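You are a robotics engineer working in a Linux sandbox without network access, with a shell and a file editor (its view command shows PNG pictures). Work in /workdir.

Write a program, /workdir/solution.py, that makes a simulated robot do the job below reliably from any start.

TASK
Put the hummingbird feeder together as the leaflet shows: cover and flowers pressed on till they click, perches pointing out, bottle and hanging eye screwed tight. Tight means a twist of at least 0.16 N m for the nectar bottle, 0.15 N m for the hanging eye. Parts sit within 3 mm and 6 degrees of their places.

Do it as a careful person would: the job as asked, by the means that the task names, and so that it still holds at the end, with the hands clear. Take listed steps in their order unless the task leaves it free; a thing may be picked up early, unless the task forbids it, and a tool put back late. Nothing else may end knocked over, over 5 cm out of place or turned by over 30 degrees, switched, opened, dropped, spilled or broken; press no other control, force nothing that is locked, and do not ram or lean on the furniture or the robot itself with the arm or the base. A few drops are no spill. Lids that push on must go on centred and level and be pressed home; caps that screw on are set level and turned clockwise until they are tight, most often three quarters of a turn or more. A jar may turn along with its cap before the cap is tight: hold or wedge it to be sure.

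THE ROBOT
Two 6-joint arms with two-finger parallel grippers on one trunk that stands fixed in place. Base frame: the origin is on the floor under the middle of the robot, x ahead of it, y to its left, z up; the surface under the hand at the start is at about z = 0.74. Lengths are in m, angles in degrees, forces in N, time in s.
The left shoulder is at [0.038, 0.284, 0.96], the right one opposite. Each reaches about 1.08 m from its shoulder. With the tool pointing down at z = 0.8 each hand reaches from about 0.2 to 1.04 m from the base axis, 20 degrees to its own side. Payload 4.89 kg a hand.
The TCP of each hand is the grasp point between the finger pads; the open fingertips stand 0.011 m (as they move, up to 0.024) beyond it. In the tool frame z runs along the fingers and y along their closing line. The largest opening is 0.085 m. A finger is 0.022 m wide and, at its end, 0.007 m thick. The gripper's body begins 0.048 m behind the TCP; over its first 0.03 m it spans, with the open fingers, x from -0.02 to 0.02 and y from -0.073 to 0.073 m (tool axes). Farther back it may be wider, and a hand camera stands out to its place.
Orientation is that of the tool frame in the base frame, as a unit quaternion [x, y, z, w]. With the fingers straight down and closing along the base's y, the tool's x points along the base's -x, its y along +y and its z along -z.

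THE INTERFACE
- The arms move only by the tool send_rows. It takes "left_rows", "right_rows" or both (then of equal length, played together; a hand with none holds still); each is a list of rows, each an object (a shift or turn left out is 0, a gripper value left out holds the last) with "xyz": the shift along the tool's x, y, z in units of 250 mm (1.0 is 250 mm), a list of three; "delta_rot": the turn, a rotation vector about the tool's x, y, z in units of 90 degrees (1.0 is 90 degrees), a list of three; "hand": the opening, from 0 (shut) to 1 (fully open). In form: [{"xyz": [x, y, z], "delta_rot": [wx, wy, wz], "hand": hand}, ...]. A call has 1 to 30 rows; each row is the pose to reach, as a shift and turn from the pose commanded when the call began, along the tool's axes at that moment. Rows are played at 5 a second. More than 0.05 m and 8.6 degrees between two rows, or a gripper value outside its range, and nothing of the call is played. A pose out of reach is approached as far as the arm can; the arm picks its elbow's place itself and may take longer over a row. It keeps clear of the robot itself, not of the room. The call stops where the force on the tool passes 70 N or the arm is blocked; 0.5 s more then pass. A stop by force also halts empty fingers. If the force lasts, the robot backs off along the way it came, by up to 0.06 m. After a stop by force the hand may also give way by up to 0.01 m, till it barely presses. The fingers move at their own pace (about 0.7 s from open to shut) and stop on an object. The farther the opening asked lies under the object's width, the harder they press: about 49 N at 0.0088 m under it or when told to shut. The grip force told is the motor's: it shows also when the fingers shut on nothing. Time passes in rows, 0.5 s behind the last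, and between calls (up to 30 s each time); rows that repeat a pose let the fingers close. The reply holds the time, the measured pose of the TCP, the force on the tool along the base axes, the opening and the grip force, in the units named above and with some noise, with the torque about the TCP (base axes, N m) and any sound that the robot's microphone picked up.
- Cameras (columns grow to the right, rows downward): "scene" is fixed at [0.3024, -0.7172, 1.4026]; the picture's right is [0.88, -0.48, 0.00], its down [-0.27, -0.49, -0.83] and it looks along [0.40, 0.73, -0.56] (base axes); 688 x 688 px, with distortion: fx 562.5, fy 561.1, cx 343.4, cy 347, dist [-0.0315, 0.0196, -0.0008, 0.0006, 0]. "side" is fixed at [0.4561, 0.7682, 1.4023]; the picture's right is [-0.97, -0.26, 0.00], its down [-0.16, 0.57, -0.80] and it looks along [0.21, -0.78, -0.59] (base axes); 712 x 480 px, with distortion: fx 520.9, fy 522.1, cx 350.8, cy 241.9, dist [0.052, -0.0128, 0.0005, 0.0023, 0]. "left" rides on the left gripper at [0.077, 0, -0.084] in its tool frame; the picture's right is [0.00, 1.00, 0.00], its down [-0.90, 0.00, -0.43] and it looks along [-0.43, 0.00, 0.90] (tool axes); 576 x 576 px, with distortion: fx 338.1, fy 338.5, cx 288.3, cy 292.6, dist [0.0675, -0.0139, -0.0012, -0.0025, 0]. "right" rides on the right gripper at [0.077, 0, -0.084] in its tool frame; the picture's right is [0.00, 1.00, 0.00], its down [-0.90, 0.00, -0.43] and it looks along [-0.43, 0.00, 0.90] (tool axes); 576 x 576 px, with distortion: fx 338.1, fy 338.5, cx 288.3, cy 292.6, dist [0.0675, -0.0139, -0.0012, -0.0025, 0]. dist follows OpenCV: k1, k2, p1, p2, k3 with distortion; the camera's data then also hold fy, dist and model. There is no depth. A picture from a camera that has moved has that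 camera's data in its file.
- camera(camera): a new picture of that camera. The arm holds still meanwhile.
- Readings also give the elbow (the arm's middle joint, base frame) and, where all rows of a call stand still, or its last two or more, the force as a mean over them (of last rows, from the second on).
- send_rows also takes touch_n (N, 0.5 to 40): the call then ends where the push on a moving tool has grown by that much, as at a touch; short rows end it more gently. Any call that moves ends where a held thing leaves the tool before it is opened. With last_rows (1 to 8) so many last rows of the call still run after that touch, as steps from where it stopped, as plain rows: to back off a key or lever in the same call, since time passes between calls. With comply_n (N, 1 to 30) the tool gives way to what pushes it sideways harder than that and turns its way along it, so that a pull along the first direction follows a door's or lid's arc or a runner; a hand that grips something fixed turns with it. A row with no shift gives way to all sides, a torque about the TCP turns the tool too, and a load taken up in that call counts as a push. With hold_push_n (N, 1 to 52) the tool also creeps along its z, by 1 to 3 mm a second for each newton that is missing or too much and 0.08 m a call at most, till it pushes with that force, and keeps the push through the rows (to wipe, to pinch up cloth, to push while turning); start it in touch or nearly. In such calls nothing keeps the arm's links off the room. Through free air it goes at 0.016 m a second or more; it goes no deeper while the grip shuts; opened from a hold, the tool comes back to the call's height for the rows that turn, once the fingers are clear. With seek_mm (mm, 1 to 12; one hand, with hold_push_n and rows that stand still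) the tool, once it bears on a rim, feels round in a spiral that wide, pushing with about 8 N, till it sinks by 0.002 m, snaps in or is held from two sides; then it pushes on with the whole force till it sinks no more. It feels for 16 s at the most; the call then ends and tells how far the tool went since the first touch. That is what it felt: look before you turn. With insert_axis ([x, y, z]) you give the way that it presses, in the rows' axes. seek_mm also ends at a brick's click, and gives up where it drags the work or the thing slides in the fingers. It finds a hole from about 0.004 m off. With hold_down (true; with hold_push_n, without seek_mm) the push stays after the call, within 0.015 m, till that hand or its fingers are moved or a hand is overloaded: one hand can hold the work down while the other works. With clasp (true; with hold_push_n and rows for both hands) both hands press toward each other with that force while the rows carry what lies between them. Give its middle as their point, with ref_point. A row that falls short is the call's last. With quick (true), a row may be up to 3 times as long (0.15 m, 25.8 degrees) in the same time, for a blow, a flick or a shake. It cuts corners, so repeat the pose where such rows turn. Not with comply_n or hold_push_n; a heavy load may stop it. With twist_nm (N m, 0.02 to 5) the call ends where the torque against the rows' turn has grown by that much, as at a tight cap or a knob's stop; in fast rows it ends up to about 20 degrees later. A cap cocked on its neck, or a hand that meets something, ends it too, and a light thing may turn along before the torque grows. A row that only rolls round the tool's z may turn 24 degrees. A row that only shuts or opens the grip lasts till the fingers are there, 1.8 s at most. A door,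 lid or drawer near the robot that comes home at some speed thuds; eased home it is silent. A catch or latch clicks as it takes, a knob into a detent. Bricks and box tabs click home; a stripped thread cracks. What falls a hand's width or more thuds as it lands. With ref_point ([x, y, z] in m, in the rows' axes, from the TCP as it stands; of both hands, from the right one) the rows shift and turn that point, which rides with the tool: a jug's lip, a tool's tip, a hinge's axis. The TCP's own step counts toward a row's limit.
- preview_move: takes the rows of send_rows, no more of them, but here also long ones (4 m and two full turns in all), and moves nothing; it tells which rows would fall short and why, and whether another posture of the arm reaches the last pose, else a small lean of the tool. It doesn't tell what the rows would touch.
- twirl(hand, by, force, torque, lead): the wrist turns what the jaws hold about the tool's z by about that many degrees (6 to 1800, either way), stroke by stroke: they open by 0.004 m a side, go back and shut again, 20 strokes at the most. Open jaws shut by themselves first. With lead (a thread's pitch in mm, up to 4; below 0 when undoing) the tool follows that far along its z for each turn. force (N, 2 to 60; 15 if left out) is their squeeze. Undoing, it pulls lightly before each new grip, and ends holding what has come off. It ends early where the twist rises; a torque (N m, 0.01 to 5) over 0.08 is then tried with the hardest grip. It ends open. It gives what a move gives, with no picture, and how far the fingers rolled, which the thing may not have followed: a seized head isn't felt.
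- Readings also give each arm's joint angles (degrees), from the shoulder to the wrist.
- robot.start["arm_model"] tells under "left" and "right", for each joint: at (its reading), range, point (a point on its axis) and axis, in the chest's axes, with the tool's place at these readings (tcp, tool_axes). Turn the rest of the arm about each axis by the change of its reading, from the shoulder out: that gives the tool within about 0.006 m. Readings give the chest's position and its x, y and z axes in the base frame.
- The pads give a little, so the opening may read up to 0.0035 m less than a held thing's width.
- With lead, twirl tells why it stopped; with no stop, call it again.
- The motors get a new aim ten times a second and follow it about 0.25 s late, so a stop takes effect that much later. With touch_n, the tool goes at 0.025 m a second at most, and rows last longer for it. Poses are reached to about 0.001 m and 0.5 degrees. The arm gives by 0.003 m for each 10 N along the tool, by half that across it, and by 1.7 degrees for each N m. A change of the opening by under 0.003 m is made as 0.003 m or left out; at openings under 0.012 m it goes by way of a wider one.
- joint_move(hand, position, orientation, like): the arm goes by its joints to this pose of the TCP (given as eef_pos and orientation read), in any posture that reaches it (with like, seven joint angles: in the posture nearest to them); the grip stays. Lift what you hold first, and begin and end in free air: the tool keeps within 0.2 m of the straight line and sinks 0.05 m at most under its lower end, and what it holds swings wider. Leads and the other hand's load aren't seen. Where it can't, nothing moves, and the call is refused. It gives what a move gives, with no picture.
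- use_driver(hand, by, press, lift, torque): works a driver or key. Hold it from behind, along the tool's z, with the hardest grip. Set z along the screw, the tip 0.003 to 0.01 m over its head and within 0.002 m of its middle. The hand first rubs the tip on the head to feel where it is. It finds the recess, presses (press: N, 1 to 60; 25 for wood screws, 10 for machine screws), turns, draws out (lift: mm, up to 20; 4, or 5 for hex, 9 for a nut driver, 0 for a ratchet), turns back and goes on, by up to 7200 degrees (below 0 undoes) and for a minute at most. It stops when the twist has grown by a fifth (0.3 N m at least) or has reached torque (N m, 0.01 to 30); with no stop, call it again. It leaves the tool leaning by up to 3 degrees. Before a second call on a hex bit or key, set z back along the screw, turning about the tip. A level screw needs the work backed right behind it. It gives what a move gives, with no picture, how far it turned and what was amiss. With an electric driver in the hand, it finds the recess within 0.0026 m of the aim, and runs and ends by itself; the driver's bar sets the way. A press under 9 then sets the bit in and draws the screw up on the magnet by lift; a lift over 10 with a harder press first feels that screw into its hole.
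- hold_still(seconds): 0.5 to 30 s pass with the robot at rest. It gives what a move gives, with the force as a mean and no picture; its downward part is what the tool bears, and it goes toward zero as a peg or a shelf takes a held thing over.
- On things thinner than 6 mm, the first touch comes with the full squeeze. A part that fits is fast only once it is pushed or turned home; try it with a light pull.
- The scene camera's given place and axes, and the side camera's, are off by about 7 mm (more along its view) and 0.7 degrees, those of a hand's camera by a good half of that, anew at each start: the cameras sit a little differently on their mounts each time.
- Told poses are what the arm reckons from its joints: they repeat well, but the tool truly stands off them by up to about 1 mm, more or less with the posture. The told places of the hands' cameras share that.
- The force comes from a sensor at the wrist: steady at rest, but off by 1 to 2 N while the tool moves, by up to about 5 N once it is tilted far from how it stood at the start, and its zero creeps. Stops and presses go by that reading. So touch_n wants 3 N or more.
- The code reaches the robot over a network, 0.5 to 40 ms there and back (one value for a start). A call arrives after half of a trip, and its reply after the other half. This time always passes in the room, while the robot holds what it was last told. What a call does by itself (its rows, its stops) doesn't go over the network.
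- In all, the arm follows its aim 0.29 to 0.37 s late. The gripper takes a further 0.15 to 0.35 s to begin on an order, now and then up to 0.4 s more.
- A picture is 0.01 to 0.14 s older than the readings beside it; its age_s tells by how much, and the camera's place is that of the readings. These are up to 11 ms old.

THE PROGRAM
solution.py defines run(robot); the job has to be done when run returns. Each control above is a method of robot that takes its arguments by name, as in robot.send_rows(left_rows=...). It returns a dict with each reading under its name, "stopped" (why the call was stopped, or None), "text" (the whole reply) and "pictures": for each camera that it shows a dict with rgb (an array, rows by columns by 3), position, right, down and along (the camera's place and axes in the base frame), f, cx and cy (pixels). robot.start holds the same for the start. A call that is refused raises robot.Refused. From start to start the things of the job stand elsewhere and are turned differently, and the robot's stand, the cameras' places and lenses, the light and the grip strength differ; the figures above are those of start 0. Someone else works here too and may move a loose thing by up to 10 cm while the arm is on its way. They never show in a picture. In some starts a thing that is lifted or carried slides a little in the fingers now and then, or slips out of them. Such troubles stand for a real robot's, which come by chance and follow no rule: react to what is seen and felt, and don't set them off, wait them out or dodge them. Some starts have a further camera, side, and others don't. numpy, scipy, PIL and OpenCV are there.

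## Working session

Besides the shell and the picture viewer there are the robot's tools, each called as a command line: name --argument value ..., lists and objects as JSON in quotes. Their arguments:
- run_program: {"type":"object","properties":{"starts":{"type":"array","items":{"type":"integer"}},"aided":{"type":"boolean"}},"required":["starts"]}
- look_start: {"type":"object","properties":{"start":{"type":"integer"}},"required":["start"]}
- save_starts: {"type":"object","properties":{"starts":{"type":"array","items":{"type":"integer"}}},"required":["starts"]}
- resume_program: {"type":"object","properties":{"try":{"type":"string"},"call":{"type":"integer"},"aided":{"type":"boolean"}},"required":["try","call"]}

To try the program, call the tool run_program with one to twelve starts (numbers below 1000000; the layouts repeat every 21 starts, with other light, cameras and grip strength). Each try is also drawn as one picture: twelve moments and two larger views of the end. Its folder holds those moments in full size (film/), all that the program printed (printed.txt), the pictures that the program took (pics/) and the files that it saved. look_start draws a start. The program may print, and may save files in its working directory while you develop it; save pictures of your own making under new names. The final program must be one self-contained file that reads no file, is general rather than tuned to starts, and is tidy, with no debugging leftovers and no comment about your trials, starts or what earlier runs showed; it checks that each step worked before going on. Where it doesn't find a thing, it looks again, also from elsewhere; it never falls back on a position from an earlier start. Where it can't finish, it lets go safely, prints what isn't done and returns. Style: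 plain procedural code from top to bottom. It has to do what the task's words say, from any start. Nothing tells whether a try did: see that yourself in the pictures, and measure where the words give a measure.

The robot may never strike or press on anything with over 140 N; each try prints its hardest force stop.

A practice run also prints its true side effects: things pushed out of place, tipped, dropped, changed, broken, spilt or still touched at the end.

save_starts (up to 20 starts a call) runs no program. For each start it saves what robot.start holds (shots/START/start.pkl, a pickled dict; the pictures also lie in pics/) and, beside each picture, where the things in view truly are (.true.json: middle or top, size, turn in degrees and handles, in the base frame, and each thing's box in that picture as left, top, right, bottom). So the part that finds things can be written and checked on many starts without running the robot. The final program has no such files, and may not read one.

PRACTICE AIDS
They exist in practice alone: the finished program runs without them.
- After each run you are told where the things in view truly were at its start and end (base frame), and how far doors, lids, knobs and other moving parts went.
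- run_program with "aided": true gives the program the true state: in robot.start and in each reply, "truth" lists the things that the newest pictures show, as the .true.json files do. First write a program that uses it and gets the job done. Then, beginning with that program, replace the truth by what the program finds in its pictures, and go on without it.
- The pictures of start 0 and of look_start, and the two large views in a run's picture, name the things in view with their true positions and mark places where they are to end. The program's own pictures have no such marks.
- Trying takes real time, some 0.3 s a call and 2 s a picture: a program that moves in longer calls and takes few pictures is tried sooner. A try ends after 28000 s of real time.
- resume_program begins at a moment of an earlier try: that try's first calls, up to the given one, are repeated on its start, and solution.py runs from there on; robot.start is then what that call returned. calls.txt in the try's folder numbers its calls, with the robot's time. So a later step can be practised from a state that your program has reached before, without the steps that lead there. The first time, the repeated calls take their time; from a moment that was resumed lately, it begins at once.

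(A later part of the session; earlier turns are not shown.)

```bash
cd /workdir && wc -l src/*.py && cat src/a_shapes.py src/b_arm.py
```

```text
  225 src/a_shapes.py
  167 src/b_arm.py
  372 src/c_see.py
  245 src/d_plan.py
  434 src/e_do.py
 1443 total
"""Puts the hummingbird feeder together with two arms.

The hand cameras pick the parts out by colour and fit their shapes to the outlines. Each part is
gripped in the least awkward way that clears its neighbours, passed to the other hand where it has
to be turned upright, measured in the fingers and lowered onto its seat by touch. Then it is pressed
till it clicks or screwed till it is tight, and looked at before the next part is begun.

Poses are 4 x 4 matrices in the base frame. Lengths are in mm and angles in degrees.
"""
from itertools import product

import cv2
import numpy as np
from numpy.linalg import inv, norm
from scipy.ndimage import map_coordinates
from scipy.spatial import ConvexHull, cKDTree
from scipy.spatial.transform import Rotation

TABLE = 740.0
HANDS = ("left", "right")
OTHER = {"left": "right", "right": "left"}
SIDE = {"left": 1, "right": -1}
WIDE = 85.0

world = {}   # the robot, its last reply, the arms' models and the cameras' mounts
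things = []  # what is known to stand on the table, to sit on the feeder or to be in a hand
held = {}    # hand: the thing in it


# ---------------------------------------------------------------- poses

def shift(x=0.0, y=0.0, z=0.0):
    pose = np.eye(4)
    pose[:3, 3] = x, y, z
    return pose


def turn(x=0.0, y=0.0, z=0.0):
    """The pose of a rotation vector."""
    pose = np.eye(4)
    pose[:3, :3] = cv2.Rodrigues(np.radians([x, y, z]))[0]
    return pose


def turn_of(pose):
    return np.degrees(Rotation.from_matrix(pose[:3, :3]).as_rotvec())


def turn_onto(start, end):
    """The least turn that takes one direction into another."""
    axis = np.cross(start, end)
    angle = np.degrees(np.arctan2(norm(axis), np.dot(start, end)))
    return turn(*angle * axis / norm(axis)) if norm(axis) > 1e-9 else turn(y=angle)


def about(point, motion):
    return shift(*point) @ motion @ shift(*-np.asarray(point))


def placed(pose, points):
    return points @ pose[:3, :3].T + pose[:3, 3]


def angle_between(first, second):
    return np.degrees(np.arccos(np.clip(np.dot(first, second) / norm(first) / norm(second), -1, 1)))


def between(start, end, step=45.0, angle=8.0):
    """Evenly spaced poses that lead from start to end."""
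    way, swing = end[:3, 3] - start[:3, 3], turn_of(inv(start) @ end)
    count = int(np.ceil(max(norm(way) / step, norm(swing) / angle, 1)))
    return [shift(*way * k / count) @ start @ turn(*swing * k / count) for k in range(1, count + 1)]


UP = np.array([0.0, 0.0, 1.0])
DOWN = turn(y=180)


# ---------------------------------------------------------------- the parts

def lathe(profile, x=0.0, sides=48):
    angles = np.arange(sides) * 2 * np.pi / sides
    return np.vstack([np.c_[x + r * np.cos(angles), r * np.sin(angles), np.full(sides, z)] for r, z in profile])


def box(x0, x1, y0, y1, z0, z1):
    return np.array([[x, y, z] for x in (x0, x1) for y in (y0, y1) for z in (z0, z1)], float)


def rod(start, end, radius, sides=12):
    way = np.subtract(end, start)
    return placed(shift(*start) @ turn_onto(UP, way), lathe([(radius, 0), (radius, norm(way))], sides=sides))


def around(piece, count):
    return [placed(turn(z=360 * k / count), piece) for k in range(count)]


def skin(pieces, spacing=4.0):
    """Points all over the surface of convex pieces."""
    points = []
    for piece in pieces:
        faces = np.unique(ConvexHull(piece).equations.round(4), axis=0)
        axes = [np.linspace(a, b, int((b - a) / spacing) + 2) for a, b in zip(piece.min(0), piece.max(0))]
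        grid = np.stack(np.meshgrid(*axes), -1).reshape(-1, 3)
        heights = grid @ faces[:, :3].T + faces[:, 3]
        near = np.abs(heights.max(1)) < spacing / 2
        points += [piece, (grid - heights.max(1)[:, None] * faces[heights.argmax(1), :3])[near]]
    return np.vstack(points)


# A shape is a set of convex pieces for each of its colours, the main colour first. Its origin lies
# under its axis, and z points up as the part sits in the finished feeder.
BASIN = lathe([(52, 0), (60, 8), (60, 28)], sides=72)
COVER = [lathe([(56, 0), (64, 5.5), (64, 10.5), (63.2, 12)], sides=72), lathe([(19, 12), (19, 28)], sides=24),
         *around(box(55, 77.7, -6.7, 6.7, 3.3, 11.2), 4)]
SHAPES = {
    "basin": {"red": [BASIN]},
    "cover": {"red": COVER},
    "base": {"red": [BASIN] + [piece + 19 * UP for piece in COVER]},
    "flower": {"yellow": [lathe([(2.4, 0), (3.7, 3), (3.7, 9)], sides=12),
                          lathe([(6.5, 9), (6.5, 19.8), (4.9, 22.3)], sides=16),
                          *around(lathe([(5, 9), (5, 11)], x=7.9, sides=16), 5)]},
    "perch": {"green": [box(-4, 4, -4, 4, 0, 12),
                        np.vstack([box(-5, 5, -5, 5, 12, 28), box(-6, 6, -5, 5, 13, 27), box(-5, 5, -6, 6, 13, 27)]),
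                        rod((0, 0, 18.2), (14.3, 0, 18.2), 2.5), rod((14.3, 0, 18.2), (38, 0, 3), 2.5),
                        rod((38, -20, 3), (38, 20, 3), 3)]},
    "bottle": {"pink": [lathe([(15, 0), (15, 20)], sides=24),
                        lathe([(15, 18), (28, 34), (28, 102), (25, 107), (18, 110)], sides=32)],
               "red": [lathe([(16.8, 110), (16.8, 114)], sides=32)],
               "brass": [lathe([(3, 114), (3, 126)], sides=8)]},
    "moat": {"red": [lathe([(20, 0), (27, 16)])]},
    "eye": {"green": [lathe([(8, 0), (8, 17)], sides=24), rod((0, -4, 30), (0, 4, 30), 14.3, sides=32)]},
    "flower holder": {"wood": [box(-92, 92, -20, 20, 0, 14)]},
    "bottle holder": {"wood": [box(-38, 38, -38, 38, 0, 10), lathe([(11, 10), (11, 26)], sides=12)]},
}
COLOUR = {kind: next(iter(shape)) for kind, shape in SHAPES.items()}
SKIN = {kind: skin(sum(shape.values(), [])) for kind, shape in SHAPES.items()}
MIDDLE = {kind: (points.min(0) + points.max(0)) / 2 for kind, points in SKIN.items()}

# The ways a thing can lie: its own direction that then points down, and the turn after which it looks alike.
LIES = {
    "basin": [((0, 0, -1), 1)],
    "cover": [((0, 0, -1), 90)],
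    "base": [((0, 0, -1), 90)],
    "flower": [((0, 0, -1), 72), ((-0.66, 0, -0.75), 360), ((-0.87, 0, 0.5), 360), ((0, 0, 1), 72)],
    "perch": [((0, 0, -1), 360), ((0.56, 0, 0.83), 360), ((-0.32, 0.95, 0), 360), ((-0.32, -0.95, 0), 360),
              ((0, 0.84, 0.54), 360), ((0, -0.84, 0.54), 360), ((-1, 0, 0), 360)],
    "bottle": [((1, 0, 0), 360), ((0, 0, -1), 1)],
    "moat": [((0, 0, -1), 1), ((0, 0, 1), 1)],
    "eye": [((0, 0.99, 0.14), 360), ((0, 0, -1), 180)],
    "flower holder": [((0, 0, -1), 180)],
    "bottle holder": [((0, 0, -1), 90)],
}

# Where the parts sit, from the middle of the basin's foot.
QUARTERS = [turn(z=yaw) for yaw in (0, 90, 180, 270)]
SEATS = {
    "cover": [shift(z=19)],
    "flower": [quarter @ shift(45, 0, 24) for quarter in QUARTERS],
    "perch": [quarter @ shift(70, 0, 19) for quarter in QUARTERS],
    "bottle": [shift(z=31)],
    "moat": [shift(z=145)],
    "eye": [shift(z=148)],
}
# A part's height over its seat when it meets the rim, and when it has gone in as far as it goes freely.
ENTRY = {"cover": (9, 2), "flower": (8, 1), "perch": (12, 0), "bottle": (16, 6), "moat": (12, 0), "eye": (9, 4.5)}
SAG = about((0, 0, 6), turn(y=6))  # a perch hangs in its socket's play
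# Of the parts that screw on: pitch, the wrist's stroke, the opening in which they stand free, the turn that is too much.
THREADS = {"bottle": (3.2, 220, 72, 1500), "eye": (1.0, 180, 42, 3000)}
TIGHT = 0.22  # N m, with room over what the bottle and the eye ask for

# Ways to pinch a part: width, the height that the pads stay over, how far the tips go past the axis
# when they come from the side, the pinch's distance from the axis, turns about the axis, leans from it.
ALL_ROUND = np.arange(0, 360, 15)
LEANS = (0, -15, 15, -30, 30, -45, 45)
PINCHES = {
    "basin": [(3, 12, 11, radius, ALL_ROUND, LEANS) for radius in (58.5, -58.5)],
    "cover": [(38, 14, 11, 0, ALL_ROUND, LEANS)],
    "flower": [(12.8, 12.3, 11, 0, ALL_ROUND, LEANS)],
    "perch": [(12, 15, 11, 0, (0, 180), LEANS), (12, 22, 11, 0, (90, 270), LEANS)],
    "bottle": [(56, 72, 11, 0, ALL_ROUND, (0,))],
    "moat": [(54, 4, 11, 0, ALL_ROUND, LEANS)],
    "eye": [(8, 21, 11, 0, (0, 180), (0,))],
}
# Pinches of the lower end, which leave the top free for the other hand. The pads stay under the height.
SIDEWAYS = [sign * lean for sign in (1, -1) for lean in (60, 75, 90, 105, 120)]
LOW_PINCHES = {
    "flower": [(7.4, 7.2, 5, 0, ALL_ROUND, (0, -30, 30, -60, 60, -75, 75, -90, 90))],
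    "perch": [(8, 10.5, 4, 0, (0, 90, 180, 270), range(-90, 91, 15))],
    "bottle": [(56, 60, 14, 0, ALL_ROUND, SIDEWAYS)],
    "eye": [(16, 15, 5, 0, ALL_ROUND, SIDEWAYS + [-45, 45, -98, 98])],
}


def middle_of(kind, pose):
    return placed(pose, MIDDLE[kind])


def loose(kind):
    return [thing for thing in things if thing["kind"] == kind and "seat" not in thing and "grip" not in thing]


def mounted(kind):
    return [thing for thing in things if thing["kind"] == kind and "seat" in thing]


def missing():
    """The parts that aren't on the feeder yet, in the leaflet's order."""
    return [kind for kind, seats in SEATS.items() if kind in world["kinds"] for _ in seats[len(mounted(kind)):]]


def forget(thing):
    things[:] = [other for other in things if other is not thing]


def set_pose(thing, pose):
    """Notes a thing's place; what sits on the feeder goes with its base."""
    thing["pose"] = pose
    if thing["kind"] == "base":
        for other in things:
            if "seat" in other:
                other["pose"] = pose @ other["seat"]


# ---------------------------------------------------------------- the hands and arms

def fingertip(opening):
    """How far the fingertips stand beyond the TCP."""
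    return np.sqrt(57.15 ** 2 - (opening / 2 - 5.3) ** 2) - 32.4


def hand_boxes(opening):
    """Boxes round the pad, finger, links, body and camera, for the tool's side with positive y."""
    tip, half = fingertip(opening), opening / 2
    return np.array([[-11, 11, half, half + 7.5, tip - 19, tip],
                     [-11, 11, half, half + 17, tip - 37, tip - 19],
                     [-20, 20, max(half - 11, 0), half + 31, -48, tip - 37],
                     [-38, 38, 0, max(half + 31, 60), -140, -48],
                     [38, 102, 0, 26, -128, -72]])


def hand_points(opening, count=2):
    grids = [np.meshgrid(*[np.linspace(a, b, count) for a, b in part.reshape(3, 2)]) for part in hand_boxes(opening)]
    points = np.vstack([np.stack(grid, -1).reshape(-1, 3) for grid in grids])
    return np.vstack([points, points * (1, -1, 1)])


def hand_gap(tool, boxes, points):
    """The least distance between the hand's boxes and points."""
    local = placed(inv(tool), points)
    local[:, 1] = np.abs(local[:, 1])
    outside = np.maximum(np.maximum(boxes[:, None, 0::2] - local, local - boxes[:, None, 1::2]), 0)
    return np.sqrt((outside ** 2).sum(2).min())


def arm_pose(hand, angles):
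    """The tool's pose and the joints' places and axes for six joint angles."""
    model = world["arms"][hand]
    pose, points, axes = world["chest"], [], []
    for angle, at, point, axis in zip(angles, model["at"], model["point"], model["axis"]):
        points.append(placed(pose, point))
        axes.append(pose[:3, :3] @ axis)
        pose = pose @ about(point, turn(*axis * (angle - at)))
    return pose @ model["tool"], np.array(points), np.array(axes)


def arm_angles(hand, tool):
    """Joint angles that reach a pose with some room to their limits, or None."""
    model = world["arms"][hand]
    angles = model["at"].copy()
    for _ in range(30):
        pose, points, axes = arm_pose(hand, angles)
        error = np.r_[tool[:3, 3] - pose[:3, 3], 300 * np.radians(turn_of(tool @ inv(pose)))]
        if norm(error) < 0.5:
            angles[5] = (angles[5] + 180) % 360 - 180
            room = np.minimum(angles - model["range"][:, 0], model["range"][:, 1] - angles)
            return angles if room.min() > 6 and room[2] > 14 and 20 < angles[4] < 160 else None
        slopes = np.vstack([np.cross(axes, pose[:3, 3] - points).T, 300 * axes.T])
        step = np.degrees(slopes.T @ np.linalg.solve(slopes @ slopes.T + 100 * np.eye(6), error))
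        angles += step / max(1, np.abs(step[:5]).max() / 25)
        angles[2] = max(angles[2], 8)
    return None


def outward(hand, point):
    """The level direction from the arm's first joint to a point."""
    way = (point - placed(world["chest"], world["arms"][hand]["point"][0])) * (1, 1, 0)
    return way / norm(way)


def tool_of(hand):
    pose = shift(*1000 * np.array(world["reply"][hand + "_eef_pos"]))
    pose[:3, :3] = Rotation.from_quat(world["reply"][hand + "_orientation"]).as_matrix()
    return pose


def angles_of(hand):
    return np.delete(world["reply"][hand + "_joint angles"], 2)


def roll_of(hand):
    """The angle of the wrist's last joint, counted about the tool's z for either arm."""
    model = world["arms"][hand]
    return angles_of(hand)[5] * np.sign(model["axis"][5] @ model["tool"][:3, 2])


def opening_of(hand):
    return 1000 * world["reply"][hand + "_gripper_width"]


def load_on(hand):
    """The upward force on the tool and the twist about the upright."""
    return np.array([world["reply"][hand + "_contact_force"][2], world["reply"][hand + "_moment"][2]])


def send(hand, poses, opening=None, **options):
    """Moves the tool through poses, counted from where it is measured. Tells whether it got through."""
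    for first in range(0, len(poses), 30):
        rows, start = [], inv(poses[first - 1] if first else tool_of(hand))
        for pose in poses[first:first + 30]:
            rows.append({"xyz": list((start @ pose)[:3, 3] / 250), "delta_rot": list(turn_of(start @ pose) / 90)})
            if opening is not None:
                rows[-1]["hand"] = float(np.clip(opening / WIDE, 0, 1))
        reply = world["reply"] = world["robot"].send_rows(**{hand + "_rows": rows}, **options)
        world["clicked"] |= any("heard" in line and ("snap" in line or "click" in line)
                                for line in reply["text"].splitlines())
        if hand in held:
            held[hand]["pose"] = tool_of(hand) @ held[hand]["grip"]
        if reply["stopped"]:
            world["slipped"] |= "left the tool" in reply["stopped"]
            return False
    return True


def move(hand, goal, opening=None, step=45.0, **options):
    """Moves the tool in a straight line and lets it settle."""
    return send(hand, between(tool_of(hand), goal, step) + [goal], opening, **options)


def set_fingers(hand, opening):
    send(hand, [tool_of(hand)] * 2, opening)
    return opening_of(hand)


def shortfall(hand, tool):
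    """How far the hand, with what it holds, hangs under the height at which it clears everything."""
    points = hand_points(0)
    if hand in held:
        points = np.vstack([points, placed(held[hand]["grip"], SKIN[held[hand]["kind"]])])
    tops = [placed(thing["pose"], SKIN[thing["kind"]])[:, 2].max() for thing in things if "grip" not in thing]
    return max(0.0, max([TABLE + 55] + tops) + 20 - placed(tool, points)[:, 2].min())


def overhead(hand, tool):
    """The pose over this one that clears everything, drawn in toward the arm as far as reach demands."""
    raised = shift(z=shortfall(hand, tool)) @ tool
    for pull in range(0, 161, 20):
        pose = shift(*-pull * outward(hand, tool[:3, 3])) @ raised
        angles = arm_angles(hand, pose)
        if angles is not None:
            return pose, angles
    return raised, None


def travel(hand, goal, opening=None, alone=True):
    """Goes up, across with each joint turning evenly, and down to the goal. The other arm makes room first."""
    if alone:
        park(OTHER[hand])
    start = tool_of(hand)
    if norm(goal[:3, 3] - start[:3, 3]) < 25 and norm(turn_of(inv(start) @ goal)) < 10:
        return move(hand, goal, opening)
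    (first, first_angles), (last, last_angles) = overhead(hand, start), overhead(hand, goal)
    if last_angles is None:
        return False
    if first_angles is None:
        first_angles = angles_of(hand)
    count = len(between(first, last)) + int(abs(last_angles[5] - first_angles[5]) // 180) * 20
    across = [arm_pose(hand, angles)[0] for angles in np.linspace(first_angles, last_angles, count + 2)[1:-1]]
    poses = [start]
    for pose in [first] + [shift(z=shortfall(hand, pose)) @ pose for pose in across] + [last, goal]:
        if not np.allclose(pose, poses[-1], atol=1e-4):
            poses += between(poses[-1], pose, 48.0, 8.4)
    return send(hand, poses[1:] + [goal], opening) and norm(tool_of(hand)[:3, 3] - goal[:3, 3]) < 6


def park(hand):
    pose = shift(430, 520 * SIDE[hand], 1030) @ DOWN
    if norm(tool_of(hand)[:3, 3] - pose[:3, 3]) > 30:
        travel(hand, pose, alone=False)
```

```bash
cd /workdir && cat src/c_see.py
```

```text
# ---------------------------------------------------------------- seeing

def read_picture(hand, picture, tool, opening):
    """Undoes the lens and the colour cast, and marks the parts' colours and what the fingers hide."""
    focal, centre = picture["f"], np.array([picture["cx"], picture["cy"]])
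    lens = np.array([[focal, 0, centre[0]], [0, picture["fy"], centre[1]], [0, 0, 1]])
    plain = np.array([[focal, 0, centre[0]], [0, focal, centre[1]], [0, 0, 1]])
    rgb = cv2.undistort(picture["rgb"], lens, np.array(picture["dist"], float), None, plain).astype(np.float32)
    sample = rgb[::4, ::4].reshape(-1, 3)
    grey = sample[(sample.max(1) > 90) & (np.ptp(sample, axis=1) < 0.28 * sample.max(1))]
    rgb /= np.median(grey / grey.mean(1, keepdims=True), axis=0)
    smooth = cv2.GaussianBlur(rgb, (0, 0), 0.7)
    r, g, b = np.moveaxis(smooth, 2, 0)
    rosy, warm = (r - g) / (r + 12), (g - b) / (r + 12)
    masks = {"green": (g - np.maximum(r, b)) / (g + 12) > 0.17,
             "yellow": (warm > 0.42) & (g > 0.66 * r) & (r > 0.95 * g),
             "red": (rosy > 0.36) & (warm < 0.13)}
    masks["pink"] = (rosy > 0.05) & (warm < 0.3 * rosy) & ~masks["red"]
    masks["wood"] = (rosy > 0.1) & (warm > 0.15) & ~masks["yellow"]
    for colour, mask in masks.items():
        mask = mask.astype(np.uint8)
        if colour in ("pink", "wood"):
            mask = cv2.morphologyEx(cv2.medianBlur(mask, 5), cv2.MORPH_OPEN, np.ones((5, 5), np.uint8))
            mask = 1 - grown(~grown(mask, 6), 6).astype(np.uint8)
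        borders = cv2.findContours(mask, cv2.RETR_EXTERNAL, cv2.CHAIN_APPROX_NONE)[0]
        masks[colour] = cv2.drawContours(mask, borders, -1, 1, cv2.FILLED) > 0
    masks["pink"] &= ~masks["red"]
    view = {"hand": hand, "camera": camera_pose(picture), "tool": tool, "focal": focal, "centre": centre,
            "rgb": rgb, "masks": masks}
    tip, half = fingertip(opening), opening / 2
    pad = box(-12, 12, half - 0.5, half + 9, tip - 40, tip + 1)
    pads = paint(outlines(view, [pad, pad * (1, -1, 1)], tool), rgb.shape[:2])
    dark = (smooth.max(2) < 75) & (np.ptp(smooth, axis=2) < 14)
    view["hidden"] = grown(dark | pads, 1)
    covered = view["hidden"].copy()
    view["edges"] = {}
    for colour, mask in masks.items():
        view["edges"][colour] = find_edges(rgb, mask, covered)
        covered |= mask
    view["covered"] = covered
    return view


def camera_pose(picture):
    pose = shift(*1000 * np.array(picture["position"]))
    pose[:3, :3] = Rotation.from_matrix(np.array([picture["right"], picture["down"], picture["along"]]).T).as_matrix()
    return pose


def look(hand):
    picture = world["robot"].camera(camera=hand)["pictures"][hand]
    return read_picture(hand, picture, tool_of(hand), opening_of(hand))


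def find_edges(rgb, mask, covered):
    """Points on a mask's border, to a fraction of a pixel, with their outward directions."""
    borders = cv2.findContours(mask.astype(np.uint8), cv2.RETR_EXTERNAL, cv2.CHAIN_APPROX_NONE)[0]
    points = np.vstack([np.zeros((0, 2), int)] + [border[::2, 0] for border in borders if len(border) > 20])
    soft = cv2.GaussianBlur(mask.astype(np.float32), (0, 0), 1.5)
    normals = -np.stack([cv2.Sobel(soft, cv2.CV_32F, *order)[points[:, 1], points[:, 0]]
                         for order in ((1, 0), (0, 1))], 1)
    normals /= norm(normals, axis=1, keepdims=True) + 1e-9
    probes = points[:, None] + np.arange(-2, 3.1, 0.5)[:, None] * normals[:, None]
    colours = np.stack([map_coordinates(rgb[..., k], probes[..., ::-1].T, order=1, mode="nearest").T
                        for k in range(3)], 2)
    contrast = colours[:, :1] - colours[:, -1:]
    share = ((colours - colours[:, -1:]) * contrast).sum(2) / ((contrast ** 2).sum(2) + 1e-6)
    points = points + (np.clip(share, 0, 1).sum(1, keepdims=True) / 2 - 2.25) * normals
    column, row = np.clip(np.round(probes[:, -1]).astype(int), 0, len(mask) - 1).T
    keep = (points.min(1) > 4) & (points.max(1) < len(mask) - 5) & ~(mask | covered)[row, column]
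    return points[keep], normals[keep]


def camera_of(view):
    return view["camera"] @ world["mount error"][view["hand"]]


def project(view, points):
    local = placed(inv(camera_of(view)), points)
    return view["centre"] + view["focal"] * local[..., :2] / np.maximum(local[..., 2:], 20)


def on_level(view, pixel, height):
    """The point at a height that a pixel shows."""
    camera = camera_of(view)
    ray = camera[:3, :3] @ np.r_[(pixel - view["centre"]) / view["focal"], 1]
    return camera[:3, 3] + ray * (height - camera[2, 3]) / min(ray[2], -1e-3)


def outlines(view, pieces, pose):
    return [cv2.convexHull(project(view, placed(pose, piece)).astype(np.float32))[:, 0] for piece in pieces]


def paint(polygons, size, corner=(0, 0), scale=1.0):
    """The pixels whose middles lie within any of the convex polygons."""
    fine = np.zeros((3 * size[0], 3 * size[1]), np.uint8)
    for polygon in polygons:
        cv2.fillConvexPoly(fine, np.round(((polygon - corner) * scale * 3 + 1) * 16).astype(np.int32), 1, shift=4)
    return fine[1::3, 1::3] > 0


def grown(mask, radius):
    return cv2.dilate(mask.astype(np.uint8), cv2.getStructuringElement(cv2.MORPH_ELLIPSE, (2 * radius + 1,) * 2)) > 0


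def stencil(view, kind, pose, scale=1.0):
    """A thing's silhouette and a band round it, with the picture's pixel at their corner."""
    polygons = outlines(view, SHAPES[kind][COLOUR[kind]], pose)
    low, high = np.vstack(polygons).min(0), np.vstack(polygons).max(0)
    band = int(np.clip(round(0.07 * (high - low).max() * scale), 2, 6))
    corner = np.floor(low - (band + 1) / scale)
    size = np.ceil((high - corner) * scale).astype(int)[::-1] + band + 2
    inside = paint(polygons, size, corner, scale)
    return inside, grown(inside, band) & ~inside, corner


def cut_out(image, corner, size, scale=1.0, border=0.0):
    if scale < 1:
        image = cv2.blur(image.astype(np.float32), (int(0.5 / scale) * 2 + 1,) * 2)
    mapping = np.array([[scale, 0, -scale * corner[0]], [0, scale, -scale * corner[1]]])
    return cv2.warpAffine(image.astype(np.float32), mapping, (int(size[1]), int(size[0])), borderValue=border)


def in_sight(view, kind, pose):
    local = placed(inv(camera_of(view)), middle_of(kind, pose))
    return 40 < local[2] and norm(local) < 560 and np.abs(local[:2]).max() < 0.85 * local[2]


def same_place(thing, kind, pose):
    return COLOUR[thing["kind"]] == COLOUR[kind] and norm(middle_of(thing["kind"], thing["pose"]) - middle_of(kind, pose)) < 16


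def silhouettes(view, listed, colour=None):
    """The outlines of the listed things, or of what they have of one colour."""
    return [polygon for thing in listed if placed(inv(camera_of(view)), thing["pose"][:3, 3])[2] > 60
            for own, pieces in SHAPES[thing["kind"]].items() if colour in (None, own)
            for polygon in outlines(view, pieces, thing["pose"])]


def likeness(views, kind, pose):
    """How well the pictures show a thing at a pose (1 at best), and in how many it would be seen.

    What others of its colour fill doesn't count, nor what higher things or unknown ones may hide.
    """
    scores, weights, middle = [0.0], [1e-6], middle_of(kind, pose)
    others = [thing for thing in things if norm((thing["pose"][:3, 3] - middle)[:2]) < 220 and not same_place(thing, kind, pose)]
    higher = [thing for thing in others if middle_of(thing["kind"], thing["pose"])[2] > middle[2]]
    for view in views:
        if in_sight(view, kind, pose):
            inside, band, corner = stencil(view, kind, pose)
            own, hidden, covered = (cut_out(mask, corner, inside.shape, border=border) > 0 for mask, border in
                                    ((view["masks"][COLOUR[kind]], 0), (view["hidden"], 1), (view["covered"], 1)))
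            taken = paint(silhouettes(view, others, COLOUR[kind]) + silhouettes(view, higher), inside.shape, corner)
            clear = ~grown(taken, 2) & (own | ~hidden)
            shown = clear & (own | ~covered | paint(silhouettes(view, others), inside.shape, corner))
            if shown[inside].mean() > (0.15 if kind == "base" else 0.3) and (band & clear).any():
                scores.append(own[inside & shown].mean() - own[band & clear].mean())
                weights.append(shown[inside].mean())
    return np.average(scores, weights=weights), sum(weights)


def outline_gaps(view, colour, pieces, pose, gate):
    """For the edges near a shape's outline: their distance from it, its normal and its point in space."""
    corners = [placed(pose, piece) for piece in pieces]
    pixels = [project(view, piece) for piece in corners]
    edges, normals = view["edges"][colour]
    near = ((edges > np.vstack(pixels).min(0) - gate) & (edges < np.vstack(pixels).max(0) + gate)).all(1)
    edges, normals = edges[near], normals[near]
    gaps, across, points = np.full(len(edges), np.inf), np.zeros((len(edges), 2)), np.zeros((len(edges), 3))
    for corner, pixel in zip(corners, pixels):
        starts = cv2.convexHull(pixel.astype(np.float32), returnPoints=False)[:, 0]
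        ends = np.roll(starts, -1)
        sides = pixel[ends] - pixel[starts]
        lengths = norm(sides, axis=1) + 1e-9
        out = sides[:, ::-1] * (1, -1) / lengths[:, None]
        heights = np.where(lengths > 1e-3, edges @ out.T - (out * pixel[starts]).sum(1), -np.inf)
        nearer = heights.max(1) < gaps
        k = heights.argmax(1)[nearer]
        share = np.clip(((edges[nearer] - pixel[starts[k]]) * sides[k]).sum(1) / lengths[k] ** 2, 0, 1)[:, None]
        gaps[nearer], across[nearer] = heights.max(1)[nearer], out[k]
        points[nearer] = (1 - share) * corner[starts[k]] + share * corner[ends[k]]
    keep = (np.abs(gaps) < gate) & ((across * normals).sum(1) > 0.5)
    return gaps[keep], across[keep], points[keep]


def fit(views, kind, pose, spread, axes=np.eye(3), pivot=None, calibrate=False):
    """Moves a shape till its outlines lie on the pictures' edges.

    spread tells how far it may be off along the axes and about them, through its middle or a pivot.
    The outlines may also swell a little, as blur makes them, and a flower may spin on its stem.
    With calibrate, the camera's place on its mount is found as well.
    """
    views = [view for view in views if in_sight(view, kind, pose)]
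    firmness = 1 / np.r_[spread, 0.5, 30 if kind == "flower" else 0.001, [4] * 3, [0.5] * 3][:14 if calibrate else 8]
    total = np.zeros(len(firmness))
    for gate in (30, 30, 20) * calibrate + (14, 14, 10, 7, 5, 3, 3, 2, 2):
        middle = middle_of(kind, pose) if pivot is None else pivot
        rows, wanted = [np.diag(firmness)], [-firmness * total]
        for view in views:
            camera = camera_of(view)
            for colour in SHAPES[kind].keys() & view["edges"].keys():
                gaps, across, points = outline_gaps(view, colour, SHAPES[kind][colour], pose, gate)
                local = placed(inv(camera), points)
                pull = np.c_[across, -(across * local[:, :2]).sum(1) / local[:, 2]] * view["focal"] / local[:, 2:]
                force = pull @ camera[:3, :3].T
                slopes = np.c_[force @ axes, np.radians(np.cross(points - middle, force)) @ axes, np.ones(len(gaps)),
                               np.radians(np.cross(points - pose[:3, 3], force)) @ pose[:3, 2],
                               -pull, -np.radians(np.cross(local, pull))][:, :len(total)]
                weights = (1 - (gaps / gate) ** 2) / max(1.0, gate / 3) * (0.3 if colour == "pink" else 1.0)
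                rows.append(slopes * weights[:, None])
                wanted.append((gaps - total[6]) * weights)
        step = np.linalg.lstsq(np.vstack(rows), np.concatenate(wanted), rcond=None)[0]
        total += step
        pose = shift(*axes @ step[:3]) @ about(middle, turn(*axes @ step[3:6])) @ pose @ turn(z=step[7])
        if calibrate:
            hand = views[0]["hand"]
            world["mount error"][hand] = world["mount error"][hand] @ shift(*step[8:11]) @ turn(*step[11:])
    return pose


FLAT = (30, 30, 0.001, 0.001, 0.001, 30)  # the spread of a thing that lies flat on its support
LEANING = (30, 30, 6, 12, 12, 30)          # and of one that may lean on another


def lying(kind, down, yaw, point, level):
    """The pose of a thing that lies on a level with its middle over a point."""
    pose = turn(z=yaw) @ turn_onto(down, -UP)
    middle = middle_of(kind, pose)
    return shift(point[0] - middle[0], point[1] - middle[1], level - placed(pose, SKIN[kind])[:, 2].min()) @ pose


def aligned(views, pose, yaws):
    """The base's pose after the turn at which its sockets and the parts on it fall best on their colours."""
    marks = [("red", points) for points in around(box(68, 75, -5, 5, 22, 30), 4)]
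    marks += [(COLOUR[thing["kind"]], placed(thing["seat"], SKIN[thing["kind"]][::5]))
              for thing in mounted("flower") + mounted("perch")]
    poses, match = np.array([pose @ turn(z=yaw) for yaw in yaws]), -0.001 * np.abs(yaws)
    for view in views:
        for colour, points in marks:
            pixels = project(view, points @ poses[:, :3, :3].transpose(0, 2, 1) + pose[:3, 3])
            match += map_coordinates(view["masks"][colour].astype(float), pixels.T[::-1], order=0).mean(0) / len(views)
    return poses[match.argmax()]


def settle(views, kind, pose):
    """Fits a thing as lying flat or, where several pictures show that clearly better, as leaning."""
    pose = fit(views, kind, pose, FLAT)
    if kind == "base":
        pose = fit(views, kind, aligned(views, pose, np.arange(-44, 45, 2)), FLAT)
    score, seen = likeness(views, kind, pose)
    if seen > 1.2 and score < 0.85 and kind != "base":
        leaning = fit(views, kind, pose, LEANING)
        height = placed(leaning, SKIN[kind])[:, 2].min() - TABLE
        leaning = fit(views, kind, shift(z=max(-height, 0)) @ leaning, FLAT)
        better = likeness(views, kind, leaning)[0]
        if better > score + 0.05 and (height > 5 or angle_between(leaning[2, :3], pose[2, :3]) > 5):
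            return leaning, better - 0.04
    return pose, score


def guesses(view, kind, blob, fresh, level):
    """For each way to lie and each turn, the place in a blob where a thing's silhouette matches best."""
    spot = np.array([blob[0] + blob[2] / 2, blob[1] + blob[3] / 2])
    span = np.ptp(SKIN[kind], axis=0).max() * view["focal"] / norm(on_level(view, spot, level) - camera_of(view)[:3, 3])
    if fresh[blob[1]:blob[1] + blob[3], blob[0]:blob[0] + blob[2]].sum() < 0.04 * span ** 2:
        return []
    scale = min(1.0, 48 / span)
    corner, size = blob[:2] - span, np.ceil((blob[[3, 2]] + 2 * span) * scale)
    own = cut_out(fresh, corner, size, scale)
    signs = own - (1 - cut_out(view["covered"], corner, size, scale, border=1.0))
    found = []
    for down, period in LIES[kind]:
        for yaw in range(0, period, 15):
            height = middle_of(kind, lying(kind, down, 0, (0, 0), level))[2]
            pose = lying(kind, down, yaw, on_level(view, spot, height), level)
            inside, band, origin = stencil(view, kind, pose, scale)
            if (np.array(inside.shape) <= size).all():
                match = (cv2.matchTemplate(signs, inside.astype(np.float32), cv2.TM_CCORR) / inside.sum()
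                         - cv2.matchTemplate(own, band.astype(np.float32), cv2.TM_CCORR) / band.sum())
                _, score, _, best = cv2.minMaxLoc(match)
                point = on_level(view, spot + corner + np.array(best) / scale - origin, height)
                found.append((score, kind, lying(kind, down, yaw, point, level)))
    return found


def on_table(point):
    return 470 < point[0] < 1100 and abs(point[1]) < 600


def identify(view, views, colour, blob, fresh):
    """The thing that explains a blob of colour best in all the pictures, or None."""
    point = on_level(view, blob[:2] + blob[2:4] / 2, TABLE + 12)
    if not on_table(point) or norm(point - camera_of(view)[:3, 3]) > 520:
        return None
    kinds = [kind for kind in world["kinds"] if COLOUR[kind] == colour]
    found = [guess for kind in kinds for guess in guesses(view, kind, blob, fresh, TABLE)]
    if any(norm((point - base["pose"][:3, 3])[:2]) < 90 for base in loose("base")):
        found += [guess for kind in kinds if kind in ("flower", "perch", "eye")
                  for guess in guesses(view, kind, blob, fresh, TABLE + 31)]
    tried, best = [], {"score": 0.7 if colour == "red" else 0.55}
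    found.sort(key=lambda guess: -guess[0])
    for score, kind, pose in found:
        before = [at for other, at in tried if other == kind]
        alike = [at for at in before if norm(pose[2] - at[2]) < 0.1]
        if score > max(0.1, found[0][0] - 0.4) and (
                not alike or len(before) < 4 and all(norm(turn_of(inv(at) @ pose)) > 35 for at in alike)):
            tried.append((kind, pose))
            pose, score = settle(views, kind, fit([view], kind, pose, FLAT))
            # Things mostly stand upright, and a basin fills nearly all of a cover's outline.
            score += 0.1 * (kind == "basin") - 0.03 * (pose[2, 2] < 0.999)
            if score > best["score"] and likeness(views, kind, pose)[1] > 0.55:
                if kind == "base":
                    pose = aligned(views, pose, np.arange(-180, 180, 90))
                best = {"kind": kind, "pose": pose, "score": score, "studied": False}
    return best if "kind" in best else None


def unexplained(view, colour):
    """The pixels of a colour that belong to no known thing."""
    return view["masks"][colour] & ~grown(paint(silhouettes(view, things, colour), view["hidden"].shape), 3)


def take_stock(views, colours=("red", "green", "yellow", "pink", "wood")):
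    """Brings the list of things up to date: follows those that moved a little, drops those that are gone, adds new ones."""
    for thing in [thing for kind in world["kinds"] for thing in loose(kind)]:
        score, seen = likeness(views, thing["kind"], thing["pose"])
        if seen > 0.55 and score < 0.75:
            forget(thing)
            pose, score = settle(views, thing["kind"], thing["pose"])
            if score > 0.35:
                things.append(thing)
                set_pose(thing, pose if score > 0.55 else thing["pose"])
    for colour in colours:
        blobs = [(view, blob) for view in views
                 for blob in cv2.connectedComponentsWithStats(unexplained(view, colour).astype(np.uint8))[2][1:] if blob[4] > 60]
        for view, blob in sorted(blobs, key=lambda pair: norm(pair[1][:2] + pair[1][2:4] / 2 - pair[0]["centre"] * (1, 0.75))):
            while True:
                thing = identify(view, views, colour, blob, unexplained(view, colour))
                if thing is None or not add(thing):
                    break


def add(thing):
    """Lists a newly seen thing, unless it is one that is listed there already."""
    if any(same_place(other, thing["kind"], thing["pose"]) for other in things):
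        return False
    if thing["kind"] == "base":
        for other in loose("base") + [other for kind in SEATS for other in loose(kind)
                                      if norm(other["pose"][:2, 3] - thing["pose"][:2, 3]) < 80]:
            forget(other)
    things.append(thing)
    set_pose(thing, thing["pose"])
    return True


def facing(hand, orientation, point, distance, spot=(0, -0.23)):
    """The pose, turned like orientation and high enough, whose camera has a point at a spot of its picture."""
    ray = orientation[:3, :3] @ world["mount"][:3, :3] @ np.r_[spot, 1] / norm(np.r_[spot, 1])
    pose = shift(*point - ray * distance - placed(orientation, world["mount"][:3, 3])) @ orientation
    return shift(*ray * shortfall(hand, pose) / min(ray[2], -0.5)) @ pose


def look_at(hand, point, distance, yaw=0, spot=(0, -0.23)):
    """Takes a picture of a point, with the tool leaning outward as far as reach demands. Gives a list of views."""
    for lean in range(0, 51, 10):
        orientation = turn(*lean * np.cross(outward(hand, point), UP)) @ turn(z=yaw) @ DOWN
        pose = facing(hand, orientation, point, distance, spot)
        if arm_angles(hand, pose) is not None:
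            return [look(hand)] if travel(hand, pose, None if hand in held else WIDE) else []
    return []
```

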